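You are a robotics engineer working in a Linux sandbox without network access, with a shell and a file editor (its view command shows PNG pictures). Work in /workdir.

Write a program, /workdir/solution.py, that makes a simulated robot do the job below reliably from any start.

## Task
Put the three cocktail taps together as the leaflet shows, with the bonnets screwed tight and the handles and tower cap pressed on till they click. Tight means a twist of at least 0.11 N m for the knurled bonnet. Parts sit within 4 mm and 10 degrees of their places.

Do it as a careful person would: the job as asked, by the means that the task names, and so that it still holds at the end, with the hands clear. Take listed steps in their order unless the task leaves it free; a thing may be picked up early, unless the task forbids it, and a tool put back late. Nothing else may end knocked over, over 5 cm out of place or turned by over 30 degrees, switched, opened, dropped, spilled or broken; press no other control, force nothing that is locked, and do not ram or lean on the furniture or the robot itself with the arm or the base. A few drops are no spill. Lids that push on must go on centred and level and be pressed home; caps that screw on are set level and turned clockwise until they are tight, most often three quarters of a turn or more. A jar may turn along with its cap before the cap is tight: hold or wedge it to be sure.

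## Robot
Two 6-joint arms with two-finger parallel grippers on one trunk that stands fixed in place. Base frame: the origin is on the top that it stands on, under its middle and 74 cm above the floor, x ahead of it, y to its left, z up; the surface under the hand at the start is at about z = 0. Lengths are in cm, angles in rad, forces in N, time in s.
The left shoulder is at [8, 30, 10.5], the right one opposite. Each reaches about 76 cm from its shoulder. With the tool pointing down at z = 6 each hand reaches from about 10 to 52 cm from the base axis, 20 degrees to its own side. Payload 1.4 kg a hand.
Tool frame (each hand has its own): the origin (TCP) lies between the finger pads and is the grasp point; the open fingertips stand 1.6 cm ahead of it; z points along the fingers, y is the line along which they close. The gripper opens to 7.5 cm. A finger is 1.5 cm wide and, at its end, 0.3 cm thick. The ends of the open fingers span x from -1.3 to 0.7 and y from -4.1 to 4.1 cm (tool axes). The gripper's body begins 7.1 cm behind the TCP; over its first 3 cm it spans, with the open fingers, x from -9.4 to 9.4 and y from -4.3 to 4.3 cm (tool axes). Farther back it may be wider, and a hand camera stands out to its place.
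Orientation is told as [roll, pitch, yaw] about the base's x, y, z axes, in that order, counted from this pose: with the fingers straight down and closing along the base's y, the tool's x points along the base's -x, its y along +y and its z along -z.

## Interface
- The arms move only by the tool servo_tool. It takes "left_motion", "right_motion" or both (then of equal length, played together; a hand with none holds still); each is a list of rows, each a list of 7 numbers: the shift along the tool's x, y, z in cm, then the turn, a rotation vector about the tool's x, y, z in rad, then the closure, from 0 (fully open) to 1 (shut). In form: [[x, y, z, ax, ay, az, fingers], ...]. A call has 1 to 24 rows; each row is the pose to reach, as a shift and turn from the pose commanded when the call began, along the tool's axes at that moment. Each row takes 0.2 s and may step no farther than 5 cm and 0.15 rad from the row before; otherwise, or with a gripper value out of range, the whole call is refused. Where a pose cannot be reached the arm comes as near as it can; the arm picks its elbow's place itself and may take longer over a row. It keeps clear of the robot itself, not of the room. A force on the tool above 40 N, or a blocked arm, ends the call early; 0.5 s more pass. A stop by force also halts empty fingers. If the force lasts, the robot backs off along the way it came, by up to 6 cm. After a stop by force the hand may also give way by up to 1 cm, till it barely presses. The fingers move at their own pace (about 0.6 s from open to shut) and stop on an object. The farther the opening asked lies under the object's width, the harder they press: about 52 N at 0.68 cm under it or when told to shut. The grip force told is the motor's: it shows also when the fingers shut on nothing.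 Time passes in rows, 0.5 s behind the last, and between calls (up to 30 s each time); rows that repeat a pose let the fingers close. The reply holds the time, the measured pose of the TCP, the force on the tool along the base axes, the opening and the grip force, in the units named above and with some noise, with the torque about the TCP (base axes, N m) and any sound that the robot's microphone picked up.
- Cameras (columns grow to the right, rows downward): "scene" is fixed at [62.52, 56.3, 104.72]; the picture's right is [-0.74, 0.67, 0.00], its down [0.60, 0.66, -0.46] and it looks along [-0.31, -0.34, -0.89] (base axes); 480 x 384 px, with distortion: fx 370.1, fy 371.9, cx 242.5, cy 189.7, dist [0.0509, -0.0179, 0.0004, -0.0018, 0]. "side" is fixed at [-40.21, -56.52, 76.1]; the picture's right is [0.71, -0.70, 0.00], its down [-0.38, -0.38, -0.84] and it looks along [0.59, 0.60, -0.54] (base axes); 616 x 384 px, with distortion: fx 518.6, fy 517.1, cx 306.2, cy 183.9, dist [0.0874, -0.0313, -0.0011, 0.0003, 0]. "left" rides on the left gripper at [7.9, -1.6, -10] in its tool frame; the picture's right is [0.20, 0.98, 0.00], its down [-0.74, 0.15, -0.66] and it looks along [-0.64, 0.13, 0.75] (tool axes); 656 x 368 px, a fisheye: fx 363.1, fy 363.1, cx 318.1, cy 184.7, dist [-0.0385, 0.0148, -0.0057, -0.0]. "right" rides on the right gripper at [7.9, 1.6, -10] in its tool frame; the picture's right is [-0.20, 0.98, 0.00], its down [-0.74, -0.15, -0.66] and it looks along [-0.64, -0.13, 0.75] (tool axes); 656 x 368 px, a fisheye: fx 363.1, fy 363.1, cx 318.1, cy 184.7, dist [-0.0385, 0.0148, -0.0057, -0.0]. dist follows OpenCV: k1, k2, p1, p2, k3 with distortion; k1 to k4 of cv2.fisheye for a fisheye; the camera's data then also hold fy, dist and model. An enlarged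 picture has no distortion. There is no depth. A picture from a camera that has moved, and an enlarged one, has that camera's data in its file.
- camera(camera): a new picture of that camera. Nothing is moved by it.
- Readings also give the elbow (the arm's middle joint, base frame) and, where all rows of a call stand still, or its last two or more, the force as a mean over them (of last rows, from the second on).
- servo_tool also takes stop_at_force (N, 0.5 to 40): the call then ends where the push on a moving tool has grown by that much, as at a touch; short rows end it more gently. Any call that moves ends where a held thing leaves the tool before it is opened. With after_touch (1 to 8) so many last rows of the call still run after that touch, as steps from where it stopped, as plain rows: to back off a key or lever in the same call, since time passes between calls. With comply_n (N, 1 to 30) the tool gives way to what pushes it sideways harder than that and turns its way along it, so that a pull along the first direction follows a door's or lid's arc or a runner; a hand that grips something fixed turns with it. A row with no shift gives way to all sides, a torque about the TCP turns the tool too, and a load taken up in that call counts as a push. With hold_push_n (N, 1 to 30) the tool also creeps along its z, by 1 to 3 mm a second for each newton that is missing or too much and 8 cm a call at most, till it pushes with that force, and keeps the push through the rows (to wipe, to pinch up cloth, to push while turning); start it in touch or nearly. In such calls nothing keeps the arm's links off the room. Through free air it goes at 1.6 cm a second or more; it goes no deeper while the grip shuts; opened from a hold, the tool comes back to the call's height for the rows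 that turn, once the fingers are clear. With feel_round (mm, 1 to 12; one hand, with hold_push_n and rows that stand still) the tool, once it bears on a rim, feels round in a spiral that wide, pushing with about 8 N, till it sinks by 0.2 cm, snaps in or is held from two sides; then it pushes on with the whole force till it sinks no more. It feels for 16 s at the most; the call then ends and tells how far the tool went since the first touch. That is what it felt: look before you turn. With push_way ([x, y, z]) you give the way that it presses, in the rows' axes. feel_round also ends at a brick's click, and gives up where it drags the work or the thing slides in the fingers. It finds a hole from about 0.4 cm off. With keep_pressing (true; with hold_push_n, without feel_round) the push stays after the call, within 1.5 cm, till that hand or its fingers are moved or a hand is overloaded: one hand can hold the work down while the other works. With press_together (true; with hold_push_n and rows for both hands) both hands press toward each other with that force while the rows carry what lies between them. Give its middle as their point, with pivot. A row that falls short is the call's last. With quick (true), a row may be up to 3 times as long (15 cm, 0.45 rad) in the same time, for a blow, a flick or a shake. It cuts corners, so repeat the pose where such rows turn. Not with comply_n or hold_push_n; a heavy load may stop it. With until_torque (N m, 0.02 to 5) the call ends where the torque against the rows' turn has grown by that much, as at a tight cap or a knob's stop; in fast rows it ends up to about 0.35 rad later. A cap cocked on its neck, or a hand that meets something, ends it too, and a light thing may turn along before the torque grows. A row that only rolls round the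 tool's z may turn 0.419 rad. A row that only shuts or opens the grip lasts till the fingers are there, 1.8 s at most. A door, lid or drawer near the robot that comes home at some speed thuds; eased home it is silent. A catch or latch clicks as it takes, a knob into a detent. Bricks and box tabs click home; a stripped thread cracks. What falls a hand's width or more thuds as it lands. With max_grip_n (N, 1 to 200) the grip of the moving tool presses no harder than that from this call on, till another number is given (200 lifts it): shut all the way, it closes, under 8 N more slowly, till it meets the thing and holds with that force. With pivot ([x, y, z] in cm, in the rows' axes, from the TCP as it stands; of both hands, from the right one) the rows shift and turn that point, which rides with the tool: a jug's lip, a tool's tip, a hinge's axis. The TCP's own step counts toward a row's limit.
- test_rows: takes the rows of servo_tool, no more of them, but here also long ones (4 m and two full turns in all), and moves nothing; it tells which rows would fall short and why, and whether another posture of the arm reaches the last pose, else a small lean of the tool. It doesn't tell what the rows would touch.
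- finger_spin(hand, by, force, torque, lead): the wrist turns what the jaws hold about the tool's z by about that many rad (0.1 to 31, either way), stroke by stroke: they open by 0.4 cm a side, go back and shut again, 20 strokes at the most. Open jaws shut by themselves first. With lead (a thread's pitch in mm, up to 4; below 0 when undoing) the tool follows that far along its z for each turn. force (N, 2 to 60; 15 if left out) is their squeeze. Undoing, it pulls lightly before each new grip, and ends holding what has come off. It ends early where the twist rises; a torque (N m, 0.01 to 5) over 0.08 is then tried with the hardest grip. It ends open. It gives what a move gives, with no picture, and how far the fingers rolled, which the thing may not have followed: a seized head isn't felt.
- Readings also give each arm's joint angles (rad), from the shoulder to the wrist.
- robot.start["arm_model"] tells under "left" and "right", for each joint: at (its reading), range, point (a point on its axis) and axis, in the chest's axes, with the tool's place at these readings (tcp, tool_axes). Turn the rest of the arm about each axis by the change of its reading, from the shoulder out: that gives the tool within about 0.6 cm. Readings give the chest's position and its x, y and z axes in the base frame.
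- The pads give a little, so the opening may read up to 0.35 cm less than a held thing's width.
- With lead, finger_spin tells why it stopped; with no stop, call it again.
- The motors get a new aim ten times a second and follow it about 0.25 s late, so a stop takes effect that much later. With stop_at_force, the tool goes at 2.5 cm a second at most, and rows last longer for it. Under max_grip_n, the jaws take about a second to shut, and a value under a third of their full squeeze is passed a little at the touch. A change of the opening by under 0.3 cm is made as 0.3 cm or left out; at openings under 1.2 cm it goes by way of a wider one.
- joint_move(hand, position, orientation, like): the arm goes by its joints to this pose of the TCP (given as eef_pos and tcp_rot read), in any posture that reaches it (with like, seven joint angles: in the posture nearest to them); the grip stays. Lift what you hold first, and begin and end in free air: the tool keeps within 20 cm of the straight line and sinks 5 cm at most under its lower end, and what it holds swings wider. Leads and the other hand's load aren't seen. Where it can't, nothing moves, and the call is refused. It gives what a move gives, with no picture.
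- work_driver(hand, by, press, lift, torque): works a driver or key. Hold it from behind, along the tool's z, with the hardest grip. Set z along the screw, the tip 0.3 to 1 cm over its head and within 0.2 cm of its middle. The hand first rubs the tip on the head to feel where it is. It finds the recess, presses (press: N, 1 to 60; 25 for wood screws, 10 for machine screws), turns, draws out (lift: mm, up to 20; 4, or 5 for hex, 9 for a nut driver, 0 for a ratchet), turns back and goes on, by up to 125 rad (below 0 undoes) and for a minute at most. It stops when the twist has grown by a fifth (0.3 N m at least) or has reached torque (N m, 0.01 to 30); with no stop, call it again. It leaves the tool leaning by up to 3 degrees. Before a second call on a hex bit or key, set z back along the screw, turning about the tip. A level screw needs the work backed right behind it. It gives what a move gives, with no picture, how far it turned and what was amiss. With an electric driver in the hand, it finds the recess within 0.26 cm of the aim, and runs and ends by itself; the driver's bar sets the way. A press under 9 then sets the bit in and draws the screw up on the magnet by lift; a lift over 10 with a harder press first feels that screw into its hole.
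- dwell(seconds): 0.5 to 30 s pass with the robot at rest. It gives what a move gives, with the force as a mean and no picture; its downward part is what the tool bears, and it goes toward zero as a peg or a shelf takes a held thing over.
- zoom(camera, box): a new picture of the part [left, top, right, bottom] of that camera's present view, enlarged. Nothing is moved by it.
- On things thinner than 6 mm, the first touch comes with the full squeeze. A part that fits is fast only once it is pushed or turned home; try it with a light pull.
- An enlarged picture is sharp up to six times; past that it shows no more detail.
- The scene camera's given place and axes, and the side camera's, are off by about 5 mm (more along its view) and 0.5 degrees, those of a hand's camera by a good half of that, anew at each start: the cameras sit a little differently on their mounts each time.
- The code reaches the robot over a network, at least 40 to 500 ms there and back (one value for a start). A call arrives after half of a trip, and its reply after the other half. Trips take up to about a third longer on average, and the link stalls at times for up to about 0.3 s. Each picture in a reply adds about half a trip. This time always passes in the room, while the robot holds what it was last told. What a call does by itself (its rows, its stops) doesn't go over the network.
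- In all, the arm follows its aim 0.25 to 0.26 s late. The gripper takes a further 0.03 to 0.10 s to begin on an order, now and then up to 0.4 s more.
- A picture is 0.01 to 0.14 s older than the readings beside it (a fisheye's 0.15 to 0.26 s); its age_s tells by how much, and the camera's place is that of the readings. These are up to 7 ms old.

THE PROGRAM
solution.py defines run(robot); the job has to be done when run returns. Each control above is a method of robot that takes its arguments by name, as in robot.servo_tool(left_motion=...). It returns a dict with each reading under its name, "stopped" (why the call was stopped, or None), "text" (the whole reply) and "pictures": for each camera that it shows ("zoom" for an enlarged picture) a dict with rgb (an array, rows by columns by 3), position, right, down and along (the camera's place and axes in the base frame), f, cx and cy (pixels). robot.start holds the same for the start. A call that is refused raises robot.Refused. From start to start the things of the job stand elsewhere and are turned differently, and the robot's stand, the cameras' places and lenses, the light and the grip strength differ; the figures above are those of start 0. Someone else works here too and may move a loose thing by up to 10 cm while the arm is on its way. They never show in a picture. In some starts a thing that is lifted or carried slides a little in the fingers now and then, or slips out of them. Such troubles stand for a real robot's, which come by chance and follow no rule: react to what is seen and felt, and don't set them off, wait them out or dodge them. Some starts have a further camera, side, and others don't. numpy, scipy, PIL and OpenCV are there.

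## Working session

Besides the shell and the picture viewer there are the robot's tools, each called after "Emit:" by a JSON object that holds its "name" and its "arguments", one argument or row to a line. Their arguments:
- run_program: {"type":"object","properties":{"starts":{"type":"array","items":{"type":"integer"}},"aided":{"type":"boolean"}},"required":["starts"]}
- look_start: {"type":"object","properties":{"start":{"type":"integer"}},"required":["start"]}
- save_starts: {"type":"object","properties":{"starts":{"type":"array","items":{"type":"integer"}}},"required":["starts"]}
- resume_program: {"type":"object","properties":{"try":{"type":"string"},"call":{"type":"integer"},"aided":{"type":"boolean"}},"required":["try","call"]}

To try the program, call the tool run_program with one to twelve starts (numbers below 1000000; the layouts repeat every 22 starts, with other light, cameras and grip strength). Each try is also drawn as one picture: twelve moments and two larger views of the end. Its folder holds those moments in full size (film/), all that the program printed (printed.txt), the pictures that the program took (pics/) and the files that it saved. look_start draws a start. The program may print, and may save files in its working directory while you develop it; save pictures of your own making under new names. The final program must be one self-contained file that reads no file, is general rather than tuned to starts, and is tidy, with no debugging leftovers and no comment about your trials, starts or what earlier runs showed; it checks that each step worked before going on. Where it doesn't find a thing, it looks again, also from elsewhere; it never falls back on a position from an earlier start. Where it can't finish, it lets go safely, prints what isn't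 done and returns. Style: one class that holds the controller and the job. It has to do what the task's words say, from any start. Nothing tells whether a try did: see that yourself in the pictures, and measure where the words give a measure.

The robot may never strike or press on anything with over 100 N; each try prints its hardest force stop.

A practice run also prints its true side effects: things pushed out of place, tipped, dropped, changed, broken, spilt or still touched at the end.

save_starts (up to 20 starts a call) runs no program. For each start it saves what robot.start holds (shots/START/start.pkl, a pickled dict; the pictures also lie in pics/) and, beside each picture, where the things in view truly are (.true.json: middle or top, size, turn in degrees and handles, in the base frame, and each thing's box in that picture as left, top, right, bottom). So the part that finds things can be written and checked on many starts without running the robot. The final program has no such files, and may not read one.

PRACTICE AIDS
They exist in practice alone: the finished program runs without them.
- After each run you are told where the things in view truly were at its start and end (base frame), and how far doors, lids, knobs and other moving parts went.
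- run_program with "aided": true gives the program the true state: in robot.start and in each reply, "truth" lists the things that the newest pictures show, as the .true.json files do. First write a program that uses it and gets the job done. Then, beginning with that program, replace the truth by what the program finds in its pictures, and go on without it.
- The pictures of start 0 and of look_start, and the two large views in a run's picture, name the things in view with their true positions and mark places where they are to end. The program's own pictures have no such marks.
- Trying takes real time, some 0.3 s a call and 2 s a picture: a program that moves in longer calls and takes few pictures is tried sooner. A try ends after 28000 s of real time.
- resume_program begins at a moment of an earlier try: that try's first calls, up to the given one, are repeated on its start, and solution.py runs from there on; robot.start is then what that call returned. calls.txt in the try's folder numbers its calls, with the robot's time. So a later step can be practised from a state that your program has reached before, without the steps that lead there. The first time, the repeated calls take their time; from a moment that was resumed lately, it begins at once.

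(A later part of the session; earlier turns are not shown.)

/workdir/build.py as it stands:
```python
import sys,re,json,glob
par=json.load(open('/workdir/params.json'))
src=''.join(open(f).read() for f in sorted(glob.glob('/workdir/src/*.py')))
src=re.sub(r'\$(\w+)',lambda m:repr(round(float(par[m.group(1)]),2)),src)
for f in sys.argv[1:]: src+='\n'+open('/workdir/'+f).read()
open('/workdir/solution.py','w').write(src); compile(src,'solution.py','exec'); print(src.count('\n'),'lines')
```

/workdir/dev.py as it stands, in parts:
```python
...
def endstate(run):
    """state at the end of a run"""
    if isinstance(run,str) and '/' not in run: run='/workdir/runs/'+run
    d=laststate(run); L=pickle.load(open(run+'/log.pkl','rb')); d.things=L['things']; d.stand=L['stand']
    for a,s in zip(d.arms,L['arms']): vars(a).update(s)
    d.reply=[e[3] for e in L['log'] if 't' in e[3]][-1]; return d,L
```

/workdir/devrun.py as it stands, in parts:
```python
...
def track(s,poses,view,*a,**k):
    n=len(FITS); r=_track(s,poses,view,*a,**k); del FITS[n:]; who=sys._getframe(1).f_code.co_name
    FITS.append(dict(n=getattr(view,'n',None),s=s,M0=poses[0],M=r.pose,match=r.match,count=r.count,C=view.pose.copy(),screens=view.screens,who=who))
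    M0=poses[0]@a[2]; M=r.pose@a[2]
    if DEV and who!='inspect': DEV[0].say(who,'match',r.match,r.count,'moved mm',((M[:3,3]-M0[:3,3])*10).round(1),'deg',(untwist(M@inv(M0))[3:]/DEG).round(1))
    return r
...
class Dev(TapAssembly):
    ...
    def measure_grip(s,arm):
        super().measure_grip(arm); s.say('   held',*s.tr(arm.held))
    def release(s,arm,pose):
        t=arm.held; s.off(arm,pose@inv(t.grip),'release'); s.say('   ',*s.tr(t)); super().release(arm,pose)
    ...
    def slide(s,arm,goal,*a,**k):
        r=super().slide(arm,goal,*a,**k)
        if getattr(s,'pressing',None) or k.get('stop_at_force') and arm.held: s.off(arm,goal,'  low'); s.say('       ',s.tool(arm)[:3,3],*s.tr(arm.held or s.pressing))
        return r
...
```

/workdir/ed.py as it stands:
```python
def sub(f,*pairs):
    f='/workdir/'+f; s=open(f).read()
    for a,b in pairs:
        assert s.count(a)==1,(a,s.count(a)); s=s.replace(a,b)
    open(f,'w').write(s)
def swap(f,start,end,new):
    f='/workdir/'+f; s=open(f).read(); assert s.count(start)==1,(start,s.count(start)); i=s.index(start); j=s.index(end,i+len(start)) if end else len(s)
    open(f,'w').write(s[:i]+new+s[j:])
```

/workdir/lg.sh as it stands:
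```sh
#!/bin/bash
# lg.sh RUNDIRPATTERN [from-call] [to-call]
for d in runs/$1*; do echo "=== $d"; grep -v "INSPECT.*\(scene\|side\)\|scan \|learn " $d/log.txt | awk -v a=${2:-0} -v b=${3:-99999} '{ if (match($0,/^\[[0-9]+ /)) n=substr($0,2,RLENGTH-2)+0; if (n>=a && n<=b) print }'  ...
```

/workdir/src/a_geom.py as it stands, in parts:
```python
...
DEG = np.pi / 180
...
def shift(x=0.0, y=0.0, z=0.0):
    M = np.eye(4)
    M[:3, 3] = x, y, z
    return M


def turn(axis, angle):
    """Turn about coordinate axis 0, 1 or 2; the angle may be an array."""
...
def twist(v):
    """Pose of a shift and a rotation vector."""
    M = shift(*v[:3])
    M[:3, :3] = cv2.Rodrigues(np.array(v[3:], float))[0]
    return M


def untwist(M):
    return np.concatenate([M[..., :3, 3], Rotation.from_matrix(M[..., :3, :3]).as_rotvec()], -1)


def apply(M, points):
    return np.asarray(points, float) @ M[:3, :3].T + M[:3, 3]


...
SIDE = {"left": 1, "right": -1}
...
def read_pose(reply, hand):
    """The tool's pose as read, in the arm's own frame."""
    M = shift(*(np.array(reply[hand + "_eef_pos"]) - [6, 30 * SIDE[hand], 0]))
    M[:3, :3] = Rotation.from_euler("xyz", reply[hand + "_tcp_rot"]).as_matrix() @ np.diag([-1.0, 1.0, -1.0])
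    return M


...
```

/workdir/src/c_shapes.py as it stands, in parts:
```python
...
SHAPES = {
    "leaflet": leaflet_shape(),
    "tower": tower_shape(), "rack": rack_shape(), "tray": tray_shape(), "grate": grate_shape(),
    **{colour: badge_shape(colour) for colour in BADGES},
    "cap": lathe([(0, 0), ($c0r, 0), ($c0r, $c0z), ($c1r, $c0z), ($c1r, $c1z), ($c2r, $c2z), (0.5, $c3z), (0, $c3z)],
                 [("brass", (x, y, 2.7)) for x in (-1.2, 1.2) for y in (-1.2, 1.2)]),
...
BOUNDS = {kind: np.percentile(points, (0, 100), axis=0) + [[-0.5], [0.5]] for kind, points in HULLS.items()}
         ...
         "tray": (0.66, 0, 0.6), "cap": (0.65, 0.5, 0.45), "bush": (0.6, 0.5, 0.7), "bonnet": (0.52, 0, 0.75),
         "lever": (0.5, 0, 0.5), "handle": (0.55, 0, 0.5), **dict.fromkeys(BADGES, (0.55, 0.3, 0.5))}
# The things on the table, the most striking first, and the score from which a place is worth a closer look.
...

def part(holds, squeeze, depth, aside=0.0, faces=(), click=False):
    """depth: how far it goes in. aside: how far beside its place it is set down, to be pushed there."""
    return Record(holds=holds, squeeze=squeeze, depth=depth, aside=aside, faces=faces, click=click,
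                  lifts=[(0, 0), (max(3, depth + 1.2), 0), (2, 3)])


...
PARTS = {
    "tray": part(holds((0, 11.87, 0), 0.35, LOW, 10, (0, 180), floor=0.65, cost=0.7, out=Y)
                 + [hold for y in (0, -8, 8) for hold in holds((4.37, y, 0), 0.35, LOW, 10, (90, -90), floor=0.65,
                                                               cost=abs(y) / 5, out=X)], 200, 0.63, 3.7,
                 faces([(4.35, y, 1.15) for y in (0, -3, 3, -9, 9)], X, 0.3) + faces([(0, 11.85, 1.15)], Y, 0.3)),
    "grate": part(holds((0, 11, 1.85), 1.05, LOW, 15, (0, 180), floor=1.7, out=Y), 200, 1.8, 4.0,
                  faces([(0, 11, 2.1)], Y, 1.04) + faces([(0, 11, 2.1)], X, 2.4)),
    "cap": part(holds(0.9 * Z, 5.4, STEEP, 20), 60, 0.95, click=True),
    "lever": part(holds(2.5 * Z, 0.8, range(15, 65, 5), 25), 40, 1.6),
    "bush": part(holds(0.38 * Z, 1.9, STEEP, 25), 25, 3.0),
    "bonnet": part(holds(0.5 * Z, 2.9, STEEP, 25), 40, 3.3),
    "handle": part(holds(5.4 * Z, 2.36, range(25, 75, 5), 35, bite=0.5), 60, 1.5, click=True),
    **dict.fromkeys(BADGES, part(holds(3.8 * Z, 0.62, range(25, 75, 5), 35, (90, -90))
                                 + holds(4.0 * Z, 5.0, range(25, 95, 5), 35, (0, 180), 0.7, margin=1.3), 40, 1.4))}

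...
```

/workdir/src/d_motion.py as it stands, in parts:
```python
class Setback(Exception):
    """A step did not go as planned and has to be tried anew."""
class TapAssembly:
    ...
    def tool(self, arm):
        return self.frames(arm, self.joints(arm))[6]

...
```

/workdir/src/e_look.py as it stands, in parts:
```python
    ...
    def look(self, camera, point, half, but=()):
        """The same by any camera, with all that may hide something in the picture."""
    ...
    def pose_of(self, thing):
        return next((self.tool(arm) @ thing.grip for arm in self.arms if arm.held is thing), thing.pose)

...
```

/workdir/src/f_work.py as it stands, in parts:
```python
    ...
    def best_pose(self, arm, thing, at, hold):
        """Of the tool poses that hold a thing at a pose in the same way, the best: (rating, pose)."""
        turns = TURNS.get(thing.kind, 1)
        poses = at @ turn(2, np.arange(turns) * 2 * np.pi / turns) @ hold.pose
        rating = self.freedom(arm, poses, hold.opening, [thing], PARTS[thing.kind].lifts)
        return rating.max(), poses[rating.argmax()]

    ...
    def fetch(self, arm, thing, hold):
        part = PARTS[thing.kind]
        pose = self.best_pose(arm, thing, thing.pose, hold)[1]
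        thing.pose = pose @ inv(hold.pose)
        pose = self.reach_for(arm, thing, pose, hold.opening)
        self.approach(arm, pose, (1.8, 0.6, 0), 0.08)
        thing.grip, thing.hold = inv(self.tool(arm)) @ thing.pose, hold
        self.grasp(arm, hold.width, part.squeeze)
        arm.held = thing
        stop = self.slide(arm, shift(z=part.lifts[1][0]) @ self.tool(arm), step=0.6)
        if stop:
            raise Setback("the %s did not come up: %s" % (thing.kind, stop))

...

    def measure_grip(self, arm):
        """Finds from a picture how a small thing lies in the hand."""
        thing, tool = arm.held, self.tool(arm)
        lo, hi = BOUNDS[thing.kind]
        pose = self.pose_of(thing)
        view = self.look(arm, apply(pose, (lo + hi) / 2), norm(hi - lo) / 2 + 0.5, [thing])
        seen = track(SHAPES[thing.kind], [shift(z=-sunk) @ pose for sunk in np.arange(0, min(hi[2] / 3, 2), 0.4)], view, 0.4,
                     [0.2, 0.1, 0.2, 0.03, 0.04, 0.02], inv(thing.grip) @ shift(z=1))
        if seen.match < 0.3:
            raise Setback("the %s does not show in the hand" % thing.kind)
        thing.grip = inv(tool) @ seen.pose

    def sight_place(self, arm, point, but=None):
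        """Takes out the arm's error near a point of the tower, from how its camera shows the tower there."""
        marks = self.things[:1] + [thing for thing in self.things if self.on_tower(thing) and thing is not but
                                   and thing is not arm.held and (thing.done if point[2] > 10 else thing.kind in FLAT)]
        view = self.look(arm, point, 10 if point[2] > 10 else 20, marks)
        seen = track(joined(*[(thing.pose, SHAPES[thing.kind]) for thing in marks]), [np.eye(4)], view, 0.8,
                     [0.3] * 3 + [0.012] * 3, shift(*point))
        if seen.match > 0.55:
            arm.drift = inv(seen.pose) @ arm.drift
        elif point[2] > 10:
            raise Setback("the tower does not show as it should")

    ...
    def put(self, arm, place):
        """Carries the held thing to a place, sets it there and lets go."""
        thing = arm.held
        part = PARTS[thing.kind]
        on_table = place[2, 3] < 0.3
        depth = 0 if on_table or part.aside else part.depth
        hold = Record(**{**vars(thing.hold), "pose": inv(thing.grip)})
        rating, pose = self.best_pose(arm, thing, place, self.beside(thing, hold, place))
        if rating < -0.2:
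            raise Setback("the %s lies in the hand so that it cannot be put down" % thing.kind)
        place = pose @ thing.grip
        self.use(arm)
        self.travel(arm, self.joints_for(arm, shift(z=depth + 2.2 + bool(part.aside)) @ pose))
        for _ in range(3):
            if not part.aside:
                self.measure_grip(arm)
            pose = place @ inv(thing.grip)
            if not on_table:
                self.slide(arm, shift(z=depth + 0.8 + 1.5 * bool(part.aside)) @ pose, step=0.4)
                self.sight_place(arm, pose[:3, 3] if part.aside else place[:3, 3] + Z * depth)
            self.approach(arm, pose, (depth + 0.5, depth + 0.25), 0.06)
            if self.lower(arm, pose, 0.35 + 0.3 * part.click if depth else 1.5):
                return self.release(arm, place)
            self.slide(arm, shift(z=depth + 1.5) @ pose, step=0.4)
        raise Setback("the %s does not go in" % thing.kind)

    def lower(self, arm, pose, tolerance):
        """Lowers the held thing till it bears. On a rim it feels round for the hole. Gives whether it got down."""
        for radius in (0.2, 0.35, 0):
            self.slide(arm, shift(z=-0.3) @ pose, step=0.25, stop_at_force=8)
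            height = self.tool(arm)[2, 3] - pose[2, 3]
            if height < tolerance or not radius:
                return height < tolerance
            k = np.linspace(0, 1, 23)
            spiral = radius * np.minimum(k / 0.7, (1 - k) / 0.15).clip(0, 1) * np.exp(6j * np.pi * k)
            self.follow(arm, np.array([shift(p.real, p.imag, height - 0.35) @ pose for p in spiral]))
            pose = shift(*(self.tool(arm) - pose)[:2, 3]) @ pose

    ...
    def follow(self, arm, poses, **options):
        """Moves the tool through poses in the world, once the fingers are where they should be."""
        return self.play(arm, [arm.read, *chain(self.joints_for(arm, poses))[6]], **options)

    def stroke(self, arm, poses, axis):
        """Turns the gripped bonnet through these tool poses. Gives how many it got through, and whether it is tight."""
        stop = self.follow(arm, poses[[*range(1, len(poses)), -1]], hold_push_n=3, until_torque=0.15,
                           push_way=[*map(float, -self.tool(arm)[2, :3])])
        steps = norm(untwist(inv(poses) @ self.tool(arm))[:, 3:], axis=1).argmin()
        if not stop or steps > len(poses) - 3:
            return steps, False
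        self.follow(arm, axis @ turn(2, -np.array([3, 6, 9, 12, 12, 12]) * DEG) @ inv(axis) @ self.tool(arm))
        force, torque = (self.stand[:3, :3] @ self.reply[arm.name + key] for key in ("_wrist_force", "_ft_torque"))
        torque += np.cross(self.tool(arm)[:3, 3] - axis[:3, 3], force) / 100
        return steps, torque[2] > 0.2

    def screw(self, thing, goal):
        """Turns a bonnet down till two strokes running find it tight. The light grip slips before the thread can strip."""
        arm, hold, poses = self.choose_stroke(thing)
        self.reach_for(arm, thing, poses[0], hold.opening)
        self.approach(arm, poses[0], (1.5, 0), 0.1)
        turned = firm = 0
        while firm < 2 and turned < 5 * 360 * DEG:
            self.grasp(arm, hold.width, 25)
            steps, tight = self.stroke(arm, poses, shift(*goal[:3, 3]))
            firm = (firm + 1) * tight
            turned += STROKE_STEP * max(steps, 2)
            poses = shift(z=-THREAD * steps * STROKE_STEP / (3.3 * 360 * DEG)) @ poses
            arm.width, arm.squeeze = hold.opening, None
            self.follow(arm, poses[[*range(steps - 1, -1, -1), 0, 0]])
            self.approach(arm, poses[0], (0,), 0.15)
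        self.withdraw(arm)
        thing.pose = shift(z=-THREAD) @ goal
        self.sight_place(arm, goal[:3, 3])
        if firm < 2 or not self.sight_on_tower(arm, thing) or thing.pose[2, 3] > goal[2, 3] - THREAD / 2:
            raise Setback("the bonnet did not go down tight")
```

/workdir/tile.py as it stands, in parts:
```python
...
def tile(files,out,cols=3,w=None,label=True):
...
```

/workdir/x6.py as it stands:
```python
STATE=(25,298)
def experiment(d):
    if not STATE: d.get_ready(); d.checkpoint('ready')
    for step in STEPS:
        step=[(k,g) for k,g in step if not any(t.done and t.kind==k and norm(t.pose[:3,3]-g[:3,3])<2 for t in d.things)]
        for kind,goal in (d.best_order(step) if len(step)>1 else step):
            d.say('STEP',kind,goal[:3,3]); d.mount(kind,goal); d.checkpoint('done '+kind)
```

```bash
cd /workdir; cat > e1.py <<'E'
from ed import sub, swap
sub('src/c_shapes.py',
 ('''def part(holds, squeeze, depth, aside=0.0, faces=(), click=False):
    """depth: how far it goes in. aside: how far beside its place it is set down, to be pushed there."""
    return Record(holds=holds, squeeze=squeeze, depth=depth, aside=aside, faces=faces, click=click,
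                  lifts=[(0, 0), (max(3, depth + 1.2), 0), (2, 3)])''',
 '''def part(holds, squeeze, depth, lift, aside=0.0, faces=(), click=False):
    """depth: how far it goes in. lift: how far it is raised to be carried. aside: how far beside its place
    it is set down, to be pushed there."""
    return Record(holds=holds, squeeze=squeeze, depth=depth, lift=lift, aside=aside, faces=faces, click=click)'''),
 ('200, 0.63, 3.7,','200, 0.63, 3.0, 3.7,'),('200, 1.8, 4.0,','200, 1.8, 3.0, 4.0,'),('60, 0.95, click','60, 0.95, 3.0, click'),
 ('40, 1.6),','40, 1.6, 3.6),'),('25, 3.0),','25, 3.0, 4.4),'),('40, 3.3),','40, 3.3, 4.9),'),('60, 1.5, click','60, 1.5, 4.0, click'),('40, 1.4))}','40, 1.4, 3.6))}'),
 ('"handle": (0.55, 0, 0.5)','"handle": (0.6, 0, 0.5)'))
sub('src/f_work.py',
 ('[thing], PARTS[thing.kind].lifts)','[thing], [(0, 0), (PARTS[thing.kind].lift, 0), (2, 3)])'),
 ('shift(z=part.lifts[1][0]) @ self.tool(arm)','shift(z=part.lift) @ self.tool(arm)'),
 ('shift(z=depth + 2.2 + bool(part.aside)) @ pose','shift(z=part.lift) @ pose'),
 ('''            if self.lower(arm, pose, 0.35 + 0.3 * part.click if depth else 1.5):
                return self.release(arm, place)
            self.slide(arm, shift(z=depth + 1.5) @ pose, step=0.4)
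''','''            self.lower(arm, pose, 0.35 + 0.2 * part.click if depth else 9)
            if depth:
                self.measure_grip(arm)
            off = (self.pose_of(thing) - place)[:3, 3]
            if not depth or norm(off[:2]) < 0.5 and off[2] < 0.55:
                return self.release(arm, place)
            self.slide(arm, shift(z=depth + 1.2) @ self.tool(arm), step=0.4)
'''),
 ('''On a rim it feels round for the hole. Gives whether it got down."""''','''On a rim it feels round for the hole."""'''),
 ('                return height < tolerance\n','                return\n'))
swap('src/f_work.py','    def measure_grip(self, arm):','    def sight_place','''    def measure_grip(self, arm):
        """Finds from a picture how a small thing lies in the hand, where it may have slid down."""
        thing = arm.held
        lo, hi = BOUNDS[thing.kind]
        for _ in range(2):
            pose = self.pose_of(thing)
            view = self.look(arm, apply(pose, (lo + hi) / 2), norm(hi - lo) / 2 + 0.3, [thing])
            seen = track(SHAPES[thing.kind], [shift(z=-sunk) @ pose for sunk in np.arange(0, hi[2] / 3, 0.5)], view, 0.4,
                         [0.2, 0.1, 0.2, 0.03, 0.04, 0.02], inv(thing.grip) @ shift(z=1))
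            if seen.match < 0.4:
                raise Setback("the %s does not show in the hand" % thing.kind)
            thing.grip = inv(self.tool(arm)) @ seen.pose
            if norm((seen.pose - pose)[:3, 3]) < 0.4:
                return

''')
swap('src/f_work.py','        if not stop or steps > len(poses) - 3:','    def screw','''        if not stop or steps > len(poses) - 3:
            return steps, False
        self.follow(arm, axis @ turn(2, -np.array([3, 6, 9, 12, 12]) * DEG) @ inv(axis) @ self.tool(arm))
        return steps, True

''')
sub('src/f_work.py',('firm = (firm + 1) * tight','firm = tight * (1 + firm * (steps < 3))'))
E
python3 e1.py; sed -i '1s/.*/STATE=(28,397)/' x6.py; python3 build.py devrun.py x6.py
```

```text
1721 lines
```

Emit:
{"name": "resume_program", "arguments": {
  "try": "028_start0",
  "call": 397,
  "aided": true
}}

```text
start 0: the program ran to its end; ended at 990 s after 128 calls; force stops 0; side effects: taps seal1 is still touched; picture: runs/029_start0/film.png
truly, at the start (base frame, cm): drip tray middle [20.8, 38.8, 1.1], turned -96.0 degrees; drip grate middle [36.8, 38.4, 1.6], turned -93.0 degrees; negroni badge middle [45.1, -16.4, 4.7], turned -86.0 degrees; valve lever middle [39.4, -9.7, 2.8], turned -86.0 degrees; nylon bush middle [10.6, 6.1, 0.5], turned -78.0 degrees; spritz badge middle [45.5, -23.3, 4.7], turned -86.0 degrees; valve lever middle [39.9, -16.7, 2.8], turned -86.0 degrees; nylon bush middle [11.7, -4.3, 0.5], turned -94.0 degrees; mojito badge middle [44.6, -9.4, 4.7], turned -86.0 degrees; valve lever middle [40.4, -23.7, 2.8], turned -86.0 degrees; nylon bush middle [13.5, -18.1, 0.5], turned -116.0 degrees; tower cap middle [47.0, 30.5, 1.5], turned -90.0 degrees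; knurled bonnet middle [30.3, -15.0, 1.1], turned -70.0 degrees; tap handle middle [49.8, -9.0, 5.5], turned -86.0 degrees; knurled bonnet middle [15.4, -22.5, 1.1], turned -93.0 degrees; tap handle middle [50.3, -16.0, 5.5], turned -86.0 degrees
truly, at the end (base frame, cm): drip tray middle [27.4, 10.4, 1.7], turned 90.0 degrees; drip grate middle [27.5, 10.5, 2.6], turned -89.0 degrees; negroni badge middle [34.5, 18.3, 21.9], turned -91.0 degrees; valve lever middle [29.3, 18.3, 20.1], turned -97.0 degrees; nylon bush middle [29.5, 11.2, 23.0], turned -107.0 degrees; spritz badge middle [34.5, 10.5, 21.9], turned -90.0 degrees; valve lever middle [29.3, 10.5, 20.1], turned -48.0 degrees; nylon bush middle [29.3, 18.3, 19.9], turned -19.0 degrees; mojito badge middle [34.6, 2.7, 21.9], turned -91.0 degrees; valve lever middle [29.3, 2.7, 20.1], turned -51.0 degrees; nylon bush middle [13.5, -18.1, 0.5], turned -116.0 degrees; tower cap middle [39.3, 10.5, 20.5], turned -120.0 degrees; knurled bonnet middle [29.3, 18.3, 19.7], turned -40.0 degrees; tap handle middle [49.8, -9.0, 5.5], turned -86.0 degrees; knurled bonnet middle [15.4, -22.5, 1.1], turned -93.0 degrees; tap handle middle [50.3, -16.0, 5.5], turned -86.0 degrees
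 '+kind)
                                   ~~~~~~~^^^^^^^^^^^
  File "solution.py", line 1576, in mount
    self.put(move.arm, move.place)
    ~~~~~~~~^^^^^^^^^^^^^^^^^^^^^^
  File "solution.py", line 1382, in put
    self.slide(arm, shift(z=depth + 1.2) @ self.tool(arm), step=0.4)
    ~~~~~~~~~~^^^^^^^^^^^^^^^^^^^^^^^^^^^^^^^^^^^^^^^^^^^^^^^^^^^^^^
  File "solution.py", line 1672, in slide
    r=super().slide(arm,goal,*a,**k)
  File "solution.py", line 885, in slide
    raise Setback("a pose is out of the %s arm's reach" % arm.name)
<run_path>.Setback: a pose is out of the right arm's reach

calls 525 real 240
```

```bash
cd /workdir; W=200 ./lg.sh 029_start0 | grep -v "^ " | head -100
```

```text
=== runs/029_start0
[398 767s] STEP handle [-10.03 7.8 20.9 ]
[398 767s] fetch handle right tilt 55.0 w 2.36 [0. 0. 0.]
[402 775s] INSPECT handle right sure match 0.79 paint 0.0 share 0.9 n 236 at [10.6 -34.03 1.43] 24.23
[405 780s] approach off mm [-0.3 0.1 -0.3] deg [-0.4 0.2 -0.1] F [-0.8, -0.1, 1.9] T [0.04, 0.05, 0.02] w 4.6 0.0
[407 784s] lifted off mm [0. 0. 0.] deg [0. -0. 0.] F [0.6, -0.3, -1.4] T [0.03, -0.09, 0.03] w 2.28 52.5
[409 790s] measure_grip match 0.74 290 moved mm [-1.3 0.3 0.7] deg [0.1 -0.6 -0.2]
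[409 790s] held true [49.8, -9.0, 5.5] [1.4, 9.6] -86.0 0
[411 793s] sight_place match 0.72 197 moved mm [4.1 0.2 2.4] deg [0.1 -0.2 -0.4]
[416 800s] approach off mm [0.6 -0.4 0.8] deg [0.1 -0.1 0. ] F [-1.7, -3.7, -2.0] T [0.0, 0.01, -0.01] w 2.25 51.7
[417 801s] > {'stop_at_force': 8} ["stopped in row 4 (right hand): the force on the tool changed by as much as was asked; the commanded pose now lies on the row's line, as far along as the tool got"]
[417 801s] low off mm [-0.1 -0.7 9. ] deg [-0.9 0.4 0.1] F [1.7, 3.1, 2.7] T [-0.01, 0.04, -0.03] w 2.25 51.5
[417 801s] [-10.28 7.05 27.63] true [49.8, -9.0, 5.5] [1.4, 9.6] -86.0 0
[419 808s] low off mm [0.5 -0.7 2.5] deg [0.5 -0.4 -0.1] F [1.5, 1.9, 4.7] T [-0.12, 0.09, -0.01] w 2.25 52.0
[419 808s] [-10.32 7.01 26.98] true [49.8, -9.0, 5.5] [1.4, 9.6] -86.0 0
[420 808s] measure_grip match 0.73 284 moved mm [-1. 1.4 0.5] deg [-0. 0. -0.]
[420 808s] held true [49.8, -9.0, 5.5] [1.4, 9.6] -86.0 0
[420 808s] release off mm [-1.5 0.3 0.1] deg [0.5 -0.4 -0.2] F [1.5, 1.9, 4.7] T [-0.12, 0.09, -0.01] w 2.25 52.0
[420 808s] true [49.8, -9.0, 5.5] [1.4, 9.6] -86.0 0
[423 812s] sight_place match 0.73 188 moved mm [0.5 0.2 -0.5] deg [-0.1 0.2 -0.1]
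[424 812s] sight_on_tower match 0.78 254 moved mm [-0.8 -0.6 1.7] deg [0. -0.2 -0. ]
[424 812s] SEEN handle True [-10.09 7.74 21.07] [-0.1 -0.2 70. ] tilt 0.23 true [49.8, -9.0, 5.5] [1.4, 9.6] -86.0 0
[424 812s] prod right [-9.96 7.93 30.03] z [0.47 0.81 -0.34]
[427 817s] sight_place match 0.79 54 moved mm [2.5 -0.4 0.1] deg [-0.1 -0.3 -0.1]
[428 817s] sight_on_tower match 0.83 116 moved mm [-1.3 -0.4 2. ] deg [-0.3 -0.1 0. ]
[428 817s] SEEN handle True [-10.15 7.75 21.1 ] [-0.3 -0.1 0. ] tilt 0.3 true [49.8, -9.0, 5.5] [1.4, 9.6] -86.0 0
[429 820s] low off mm [-0.1 -2.6 1.9] deg [0.1 0. -0.3] F [-1.1, -0.6, 1.3] T [-0.05, 0.02, 0.02] w 0.0 39.8
[429 820s] [-10.81 6.44 31.43] true [49.8, -9.0, 5.5] [1.4, 9.6] -86.0 0
[430 822s] low off mm [0.6 -0. 0.5] deg [0. 0.2 -0. ] F [-0.5, -0.2, 1.3] T [-0.05, 0.01, -0.02] w 0.0 39.6
[430 822s] [-10.73 6.7 30.79] true [49.8, -9.0, 5.5] [1.4, 9.6] -86.0 0
[430 822s] approach off mm [0.6 -0. 0.5] deg [0. 0.2 -0. ] F [-0.5, -0.2, 1.3] T [-0.05, 0.01, -0.02] w 0.0 39.6
[431 823s] low off mm [1.2 1.4 -0.3] deg [0.2 0.1 -0. ] F [1.1, 3.4, 2.7] T [-0.07, 0.02, -0.02] w 0.0 39.9
[431 823s] [-10.68 6.84 30.32] true [49.8, -9.0, 5.5] [1.4, 9.6] -86.0 0
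[432 824s] low off mm [1.1 1.7 3.7] deg [0.9 -0.5 0.1] F [1.7, 2.8, 3.2] T [0.01, 0.05, -0.02] w 0.0 39.7
[432 824s] [-10.68 6.87 30.24] true [49.8, -9.0, 5.5] [1.4, 9.6] -86.0 0
[433 825s] low off mm [0.2 0.7 4.4] deg [0.8 -0.6 0.1] F [1.1, 2.4, 3.9] T [0.0, 0.0, 0.02] w 0.0 39.7
[433 825s] [-10.77 6.77 30.22] true [49.8, -9.0, 5.5] [1.4, 9.6] -86.0 0
[434 826s] low off mm [0.5 0.6 4. ] deg [0.8 -0.7 0.1] F [1.3, 2.9, 4.1] T [-0.04, 0.03, 0.04] w 0.0 39.7
[434 826s] [-10.75 6.76 30.17] true [49.8, -9.0, 5.5] [1.4, 9.6] -86.0 0
[435 828s] low off mm [0.1 1. 3.8] deg [0.6 -0.6 -0.2] F [-0.1, -0.2, 4.4] T [0.01, -0.01, 0.02] w 0.0 39.5
[435 828s] [-10.78 6.8 30.1 ] true [49.8, -9.0, 5.5] [1.4, 9.6] -86.0 0
[436 829s] low off mm [1. 1.8 4. ] deg [0.7 -0.3 -0.2] F [-0.7, -2.4, 2.4] T [0.08, -0.01, 0.03] w 0.0 39.5
[436 829s] [-10.69 6.87 30.05] true [49.8, -9.0, 5.5] [1.4, 9.6] -86.0 0
[437 830s] low off mm [1.5 2.6 4.2] deg [1.3 -0.3 0.1] F [0.5, 2.1, 6.5] T [0.02, -0.06, 0.0] w 0.0 40.0
[437 830s] [-10.65 6.96 30.02] true [49.8, -9.0, 5.5] [1.4, 9.6] -86.0 0
[438 831s] low off mm [0.3 1.1 3.9] deg [0.7 -0.2 0.1] F [-1.0, -1.8, 3.9] T [0.11, -0.05, -0.01] w 0.0 39.4
[438 831s] [-10.76 6.81 29.96] true [49.8, -9.0, 5.5] [1.4, 9.6] -86.0 0
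[439 832s] low off mm [0.5 1.7 4. ] deg [0.9 -0.4 0.1] F [-0.5, -1.2, 5.7] T [0.13, -0.01, 0.0] w 0.0 39.6
[439 832s] [-10.75 6.87 29.91] true [49.8, -9.0, 5.5] [1.4, 9.6] -86.0 0
[440 834s] low off mm [1.3 1.3 3.7] deg [1. -0.5 -0. ] F [0.2, 2.0, 7.0] T [0.12, -0.06, -0.03] w 0.0 39.7
[440 834s] [-10.67 6.82 29.83] true [49.8, -9.0, 5.5] [1.4, 9.6] -86.0 0
[441 835s] > {} ['heard: snap']
[441 835s] low off mm [-0.5 0.5 3.4] deg [0.7 -0.5 0. ] F [-0.2, -0.8, 7.1] T [0.17, -0.08, 0.04] w 0.0 39.7
[441 835s] [-10.84 6.75 29.72] true [49.8, -9.0, 5.5] [1.4, 9.6] -86.0 0
[443 840s] low off mm [0.6 2.4 -1.4] deg [0.1 -0.2 0.2] F [0.7, 0.2, -1.5] T [0.03, 0.0, 0.02] w 0.0 39.5
[443 840s] [-12.06 4.56 33.64] true [49.8, -9.0, 5.5] [1.4, 9.6] -86.0 0
[443 840s] pressed true [49.8, -9.0, 5.5] [1.4, 9.6] -86.0 0
[443 840s] checkpoint done handle 81
[443 840s] STEP lever [-10.03 0. 17.8 ]
[443 840s] fetch lever right tilt 35.0 w 0.8 [0. 0. 0.]
[446 846s] INSPECT lever right sure match 0.55 paint 0.0 share 0.78 n 189 at [-0.02 -27.73 0.4 ] 24.22
[450 853s] approach off mm [0.5 -0.2 -0.3] deg [0.1 -0.1 -0.1] F [1.0, 1.0, -0.3] T [0.03, 0.03, -0.03] w 2.99 0.1
[452 857s] lifted off mm [0. 0. 0.] deg [0. 0. 0.] F [-0.2, 0.5, -1.4] T [0.03, -0.02, 0.03] w 0.69 45.9
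[454 862s] measure_grip match 0.62 250 moved mm [-1.4 -0.9 1.4] deg [0.9 -0.7 -0. ]
[454 862s] held true [29.1, 10.2, 24.0] [21.7, 26.3] -50.0 0
[456 864s] sight_place match 0.73 701 moved mm [1.6 0.3 1.2] deg [0.2 -0.3 0. ]
[461 872s] approach off mm [1.4 0.9 2.8] deg [0.4 -0.4 -0.3] F [-2.1, -3.8, -3.3] T [0.05, -0.03, 0.01] w 0.69 46.3
[462 873s] > {'stop_at_force': 8} ["stopped in row 3 (right hand): the force on the tool changed by as much as was asked; the commanded pose now lies on the row's line, as far along as the tool got"]
[462 873s] low off mm [0.8 0. 19.2] deg [0. -0.3 -0.1] F [-2.2, -3.5, -2.6] T [0.01, 0.0, 0.02] w 0.69 46.2
[462 873s] [-10.18 -0.41 23.07] true [29.4, 10.7, 21.8] [19.5, 24.1] -49.0 1
[464 880s] > {'stop_at_force': 8} ["stopped in row 8 (right hand): the force on the tool changed by as much as was asked; the commanded pose now lies on the row's line, as far along as the tool got"]
[464 880s] low off mm [-0.2 -1.5 3.3] deg [0. -0. -0.1] F [-2.6, -3.6, -3.2] T [0.04, -0.04, -0.02] w 0.69 46.1
[464 880s] [-10.27 -0.62 21.48] true [29.3, 10.5, 20.2] [17.9, 22.5] -48.0 1
[465 880s] measure_grip match 0.72 104 moved mm [-0.7 1.3 0.2] deg [-0.5 0.3 -0. ]
[465 880s] held true [29.3, 10.5, 20.2] [17.9, 22.5] -48.0 1
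[465 880s] release off mm [-0.8 -0.7 0.5] deg [-0.4 0.3 -0.1] F [-2.6, -3.6, -3.2] T [0.04, -0.04, -0.02] w 0.69 46.1
[465 880s] true [29.3, 10.5, 20.2] [17.9, 22.5] -48.0 1
[468 884s] sight_place match 0.71 745 moved mm [1. 0.2 -0.3] deg [-0.1 -0.1 -0. ]
[469 884s] sight_on_tower match 0.74 151 moved mm [-0.9 -0.5 1.3] deg [0.6 -0.1 -0. ]
[469 884s] SEEN lever True [-10.12 -0.03 17.93] [0.5 -0.4 60. ] tilt 0.62 true [29.3, 10.5, 20.1] [17.8, 22.4] -48.0 0
[469 884s] checkpoint done lever 129
[469 884s] STEP lever [-10.03 -7.8 17.8 ]
[469 884s] fetch lever right tilt 30.0 w 0.8 [0. 0. 0.]
[471 891s] INSPECT lever right sure match 0.57 paint 0.0 share 0.82 n 188 at [0.35 -34.68 0.52] 14.23
[474 897s] approach off mm [0.5 -0.1 0.5] deg [0.2 0.2 -0.1] F [-0.8, -1.1, 1.1] T [-0.05, 0.03, 0.06] w 2.99 0.0
[476 901s] lifted off mm [0. 0. 0.] deg [0. -0. 0.] F [0.1, -0.2, -1.7] T [-0.04, -0.03, 0.03] w 0.69 47.1
[478 906s] measure_grip match 0.64 252 moved mm [-2. -0.2 1.8] deg [0.5 -0.4 0. ]
[478 906s] held true [29.0, 2.6, 23.9] [21.6, 26.2] -52.0 1
[480 908s] sight_place match 0.75 1167 moved mm [1.9 -1. -0.2] deg [0. -0.3 -0. ]
[482 912s] approach off mm [0.3 0. 0.1] deg [-0.1 -0. 0.3] F [2.0, 2.2, 1.5] T [-0.03, 0.03, -0.01] w 0.69 46.8
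[483 914s] > {'stop_at_force': 8} ["stopped in row 5 (right hand): the force on the tool changed by as much as was asked; the commanded pose now lies on the row's line, as far along as the tool got"]
[483 914s] low off mm [1. 1.8 19.7] deg [0.5 -0.7 0.2] F [-3.4, -3.2, -3.9] T [0.05, -0.03, 0.05] w 0.69 46.9
[483 914s] [-10.14 -7.89 23.24] true [29.6, 3.0, 21.7] [19.4, 24.0] -51.0 0
[485 920s] > {'stop_at_force': 8} ["stopped in row 2 (right hand): the force on the tool changed by as much as was asked; the commanded pose now lies on the row's line, as far along as the tool got"]
[485 920s] low off mm [0.4 -0. 19.7] deg [0.6 -0.1 -0.3] F [-2.7, -3.3, -3.5] T [0.03, 0.0, 0.01] w 0.69 47.2
[485 920s] [-10.02 -7.99 23.24] true [29.6, 3.0, 21.7] [19.4, 24.0] -52.0 1
[487 927s] > {'stop_at_force': 8} ["stopped in row 2 (right hand): the force on the tool changed by as much as was asked; the commanded pose now lies on the row's line, as far along as the tool got"]
[487 927s] low off mm [-0.2 0.2 19.4] deg [0.6 -0.7 -0.2] F [-1.8, -3.1, -2.7] T [0.03, 0.0, 0.0] w 0.69 46.7
[487 927s] [-10.08 -7.93 23.21] true [29.6, 3.0, 21.7] [19.4, 24.0] -52.0 0
[488 927s] measure_grip match 0.65 246 moved mm [-0.4 1.6 0.4] deg [0. -0.1 -0.1]
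```

```bash
cd /workdir; W=200 ./lg.sh 029_start0 488 | grep -v "^ " | head -50; cat > k2.py <<'E'
from dev import *
run=sys.argv[1]; d,L=endstate(run); log={e[0]:e for e in L['log']}
for s in L['snaps']:
    n=s['n']; h=s['hand']; arm=next(a for a in d.arms if a.name==h)
    m=max(k for k in log if k<n and 't' in log[k][3]); 
    A=read_pose(log[m][3],h); B=s['told']@inv(arm.mount)
    print(n,h,m,log[m][1],(untwist(inv(A)@B)*np.r_[10,10,10,[1/DEG]*3]).round(1))
E
python3 k2.py 029_start0 | head -40
```

```text
=== runs/029_start0
[488 927s] measure_grip match 0.65 246 moved mm [-0.4 1.6 0.4] deg [0. -0.1 -0.1]
[488 927s] held true [29.6, 3.0, 21.7] [19.4, 24.0] -52.0 0
[490 930s] measure_grip match 0.66 243 moved mm [0.1 1.6 -0. ] deg [0.2 -0.3 -0.1]
[490 930s] held true [29.5, 2.9, 24.4] [22.1, 26.7] -52.0 0
[492 932s] sight_place match 0.75 1170 moved mm [-0.4 -0.1 0.3] deg [0.1 0. 0. ]
[495 937s] approach off mm [0.2 -0.3 0.2] deg [0.3 -0.2 0.1] F [1.9, 2.6, 1.9] T [-0.04, 0.02, -0.07] w 0.69 47.7
[496 940s] low off mm [-1.5 -0.3 2.8] deg [0. -0.1 0.2] F [1.9, -0.2, 5.9] T [-0.07, 0.04, 0.02] w 0.69 46.5
[496 940s] [-10.39 -8.1 21.56] true [29.4, 2.7, 20.1] [17.8, 22.4] -51.0 1
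[497 940s] measure_grip match 0.67 117 moved mm [0.4 2.9 -0. ] deg [1.2 0.7 0.3]
[497 940s] held true [29.4, 2.7, 20.1] [17.8, 22.4] -51.0 1
[497 940s] release off mm [-0.9 2.3 -0.3] deg [1.2 0.6 0.5] F [1.9, -0.2, 5.9] T [-0.07, 0.04, 0.02] w 0.69 46.5
[497 940s] true [29.4, 2.7, 20.1] [17.8, 22.4] -51.0 1
[500 944s] sight_place match 0.73 1219 moved mm [-1. 1.5 0.2] deg [-0.1 -0.1 0.2]
[501 944s] sight_on_tower match 0.73 149 moved mm [-0.3 -0.2 1.3] deg [0.5 -0.5 -0. ]
[501 944s] SEEN lever True [-10.04 -7.8 17.93] [0.2 -0.7 50. ] tilt 0.68 true [29.3, 2.7, 20.1] [17.8, 22.4] -51.0 0
[501 944s] checkpoint done lever 194
[501 944s] STEP bush [-10.03 0. 19.4 ]
[501 944s] fetch bush right tilt 35.0 w 1.9 [0. 0. 0.]
[504 952s] INSPECT bush right sure match 0.71 paint 0.18 share 1.0 n 303 at [-29.23 -4.66 0.24] 100.0
[508 958s] approach off mm [0.1 0. -0.9] deg [-0.1 -0. -0.2] F [-1.0, -2.2, 0.0] T [0.0, 0.04, 0.04] w 4.07 0.1
[510 963s] lifted off mm [0. 0. 0.] deg [0. 0. 0.] F [0.9, -0.1, -2.6] T [0.03, -0.02, 0.01] w 1.79 24.4
[512 967s] measure_grip match 0.6 465 moved mm [-2.3 -2.2 -0.6] deg [-0.1 -0.1 0. ]
[512 967s] held true [28.9, 10.0, 24.1] [23.6, 24.6] -107.0 0
[514 969s] sight_place match 0.71 592 moved mm [2.3 0.7 1.4] deg [0.3 -0.3 -0.1]
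[519 976s] approach off mm [-1.2 -0.3 0.1] deg [0. -0.2 -0. ] F [-0.8, -1.3, -1.3] T [0.04, 0.0, 0.02] w 1.79 24.4
[520 977s] > {'stop_at_force': 8} ["stopped in row 3 (right hand): the force on the tool changed by as much as was asked; the commanded pose now lies on the row's line, as far along as the tool got"]
[520 977s] low off mm [-0.6 0.4 34.7] deg [0.2 -0.4 -0.1] F [-0.9, -2.0, -2.5] T [0.04, -0.02, -0.01] w 1.79 24.2
[520 977s] [-10.17 -0.25 24.34] true [29.4, 10.8, 23.0] [22.5, 23.5] -108.0 0
[522 984s] > {'stop_at_force': 8} ["stopped in row 3 (right hand): the force on the tool changed by as much as was asked; the commanded pose now lies on the row's line, as far along as the tool got"]
[522 984s] low off mm [1.4 0.5 34.6] deg [0.5 -0.4 0.1] F [-3.1, -3.3, -2.3] T [0.04, -0.05, -0.02] w 1.79 24.1
[522 984s] [-9.95 -0.05 24.34] true [29.5, 11.0, 23.0] [22.5, 23.5] -107.0 0
[524 990s] > {'stop_at_force': 8} ["stopped in row 2 (right hand): the force on the tool changed by as much as was asked; the commanded pose now lies on the row's line, as far along as the tool got"]
[524 990s] low off mm [0.8 1.2 34.1] deg [0.7 -0.5 0. ] F [-2.6, -5.3, -4.2] T [0.09, -0.04, -0.03] w 1.79 24.5
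[524 990s] [-9.89 0.04 24.28] true [29.5, 11.2, 23.0] [22.5, 23.5] -107.0 1
[525 990s] measure_grip match 0.6 450 moved mm [-0.9 1.9 0.5] deg [-1.4 0.5 -0.1]
[525 990s] held true [29.5, 11.2, 23.0] [22.5, 23.5] -107.0 1
[525 990s] Traceback (most recent call last):
<run_path>.Setback: a pose is out of the right arm's reach

402 right 401 servo_tool [-0.4  0.9 -0.1  0.1 -0.2  0. ]
409 right 408 servo_tool [-1.2  1.1  0.3  0.1 -0.1 -0. ]
411 right 410 servo_tool [-1.2  1.3  0.1  0.1 -0.2 -0. ]
420 right 419 servo_tool [-1.1  1.3  0.5  0.1 -0.2 -0. ]
423 right 422 servo_tool [-1.1  1.4  0.5  0.  -0.1 -0. ]
424 right 422 servo_tool [-1.1  1.2  0.4  0.  -0.1 -0. ]
427 right 426 servo_tool [-0.9  1.2  0.1  0.  -0.1 -0.1]
428 right 426 servo_tool [-1.   1.3  0.   0.  -0.1 -0.1]
446 right 445 servo_tool [-0.6  1.1  0.2  0.  -0.1 -0. ]
454 right 453 servo_tool [-0.7  1.1  0.4 -0.  -0.2 -0.1]
456 right 455 servo_tool [-1.2  1.1  0.4  0.  -0.1  0. ]
465 right 464 servo_tool [-0.6  1.2  0.4  0.1 -0.2 -0. ]
468 right 467 servo_tool [-0.9  1.5  0.7  0.1 -0.2  0. ]
469 right 467 servo_tool [-1.   1.5  0.6  0.1 -0.2  0. ]
471 right 470 servo_tool [-0.3  0.7  0.1  0.  -0.  -0. ]
478 right 477 servo_tool [-0.8  1.4  0.2  0.  -0.1 -0. ]
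480 right 479 servo_tool [-0.7  1.2  0.4  0.  -0.1  0. ]
488 right 487 servo_tool [-1.1  1.2  0.2  0.1 -0.1  0. ]
490 right 489 servo_tool [-1.1  1.   0.5  0.1 -0.1  0. ]
492 right 491 servo_tool [-0.6  1.2  0.6  0.  -0.1 -0. ]
497 right 496 servo_tool [-1.   1.2  0.2  0.  -0.1 -0. ]
500 right 499 servo_tool [-0.7  1.4  0.5  0.1 -0.1  0. ]
501 right 499 servo_tool [-0.8  1.5  0.5  0.1 -0.1  0. ]
504 right 503 servo_tool [-2.   1.   0.9  0.1 -0.1 -0.1]
512 right 511 servo_tool [-1.5  1.3  0.6  0.1 -0.1 -0. ]
514 right 513 servo_tool [-1.1  0.9  0.6  0.1 -0.1  0. ]
525 right 524 servo_tool [-1.4  1.4  0.4  0.1 -0.1 -0. ]
```

```bash
cd /workdir; cat > k2.py <<'E'
from dev import *
for run in sys.argv[1:]:
  d,L=endstate(run); log={e[0]:e for e in L['log']}
  for h in SIDE:
    rows=[]; arm=next(a for a in d.arms if a.name==h)
    for s in L['snaps']:
        n=s['n']
        if s['hand']!=h or not any(k<n and 't' in log[k][3] for k in log): continue
        m=max(k for k in log if k<n and 't' in log[k][3]); 
        A=read_pose(log[m][3],h); rows.append((A,s['told'],n,m))
    A=np.array([r[0] for r in rows]); B=np.array([r[1] for r in rows])
    def res(x): return (untwist(inv(twist(x[:6])@A@twist(x[6:12]))@B@inv(arm.mount))*np.r_[10,10,10,[1/DEG]*3]).ravel()
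    for name,mask in (('tool',np.r_[[0]*6,[1]*6]),('both',np.ones(12)),('shift',np.r_[1,1,1,0,0,0,[1]*6])):
        r=least_squares(lambda x:np.r_[res(x*mask),x*.01],np.zeros(12),loss='soft_l1',f_scale=.3)
        print(run,h,len(rows),name,(r.x*np.tile(np.r_[10,10,10,[1/DEG]*3],2)).round(2),'rms',np.median(np.abs(res(r.x*mask).reshape(-1,6)),0).round(2))
E
python3 k2.py 025_start0 025_start6
```

```text
025_start0 left 57 tool [ 0.    0.    0.    0.    0.    0.   -0.11  0.21  0.05  0.04  0.04 -0.  ] rms [0.13 0.25 0.1  0.04 0.03 0.02]
025_start0 left 57 both [ 0.52 -0.13 -0.24  0.01 -0.01 -0.    0.15  0.25 -0.37  0.05  0.05 -0.01] rms [0.09 0.11 0.1  0.04 0.03 0.02]
025_start0 left 57 shift [ 0.49 -0.17 -0.25 -0.    0.    0.    0.15  0.24 -0.39  0.04  0.04 -0.  ] rms [0.08 0.12 0.09 0.04 0.03 0.02]
025_start0 right 30 tool [ 0.    0.    0.    0.    0.    0.   -0.66  0.87  0.21  0.07 -0.09 -0.  ] rms [0.36 0.34 0.33 0.03 0.02 0.02]
025_start0 right 30 both [-1.25  0.57 -0.35  0.02 -0.   -0.02 -1.16 -0.04  0.42  0.07 -0.08 -0.03] rms [0.1  0.1  0.1  0.02 0.02 0.02]
025_start0 right 30 shift [-1.18  0.43 -0.2  -0.    0.    0.   -1.14 -0.06  0.45  0.07 -0.09 -0.  ] rms [0.1  0.09 0.1  0.03 0.03 0.02]
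025_start6 left 56 tool [ 0.    0.    0.    0.    0.    0.    0.15 -0.03 -0.21  0.   -0.02  0.07] rms [0.18 0.13 0.08 0.03 0.04 0.02]
025_start6 left 56 both [ 0.15  0.31 -0.3  -0.01 -0.01 -0.    0.02 -0.33 -0.41 -0.   -0.01  0.07] rms [0.11 0.11 0.08 0.03 0.03 0.02]
025_start6 left 56 shift [ 0.11  0.35 -0.24  0.    0.   -0.    0.02 -0.33 -0.42  0.   -0.02  0.07] rms [0.12 0.1  0.08 0.03 0.04 0.02]
025_start6 right 12 tool [ 0.    0.    0.    0.    0.    0.    1.11  0.73 -0.6   0.01  0.08  0.04] rms [0.24 0.21 0.17 0.03 0.06 0.04]
025_start6 right 12 both [-0.21 -1.19 -0.12 -0.03  0.05  0.01  0.22  0.99 -0.38  0.03  0.06  0.03] rms [0.08 0.05 0.09 0.06 0.05 0.03]
025_start6 right 12 shift [-0.05 -1.01 -0.49 -0.   -0.    0.    0.23  0.98 -0.41  0.01  0.08  0.04] rms [0.09 0.05 0.1  0.03 0.06 0.04]
```

```bash
cd /workdir; python3 show.py r029_start0 c4 w480 504 512 478 501
```

```text
(no output)
```

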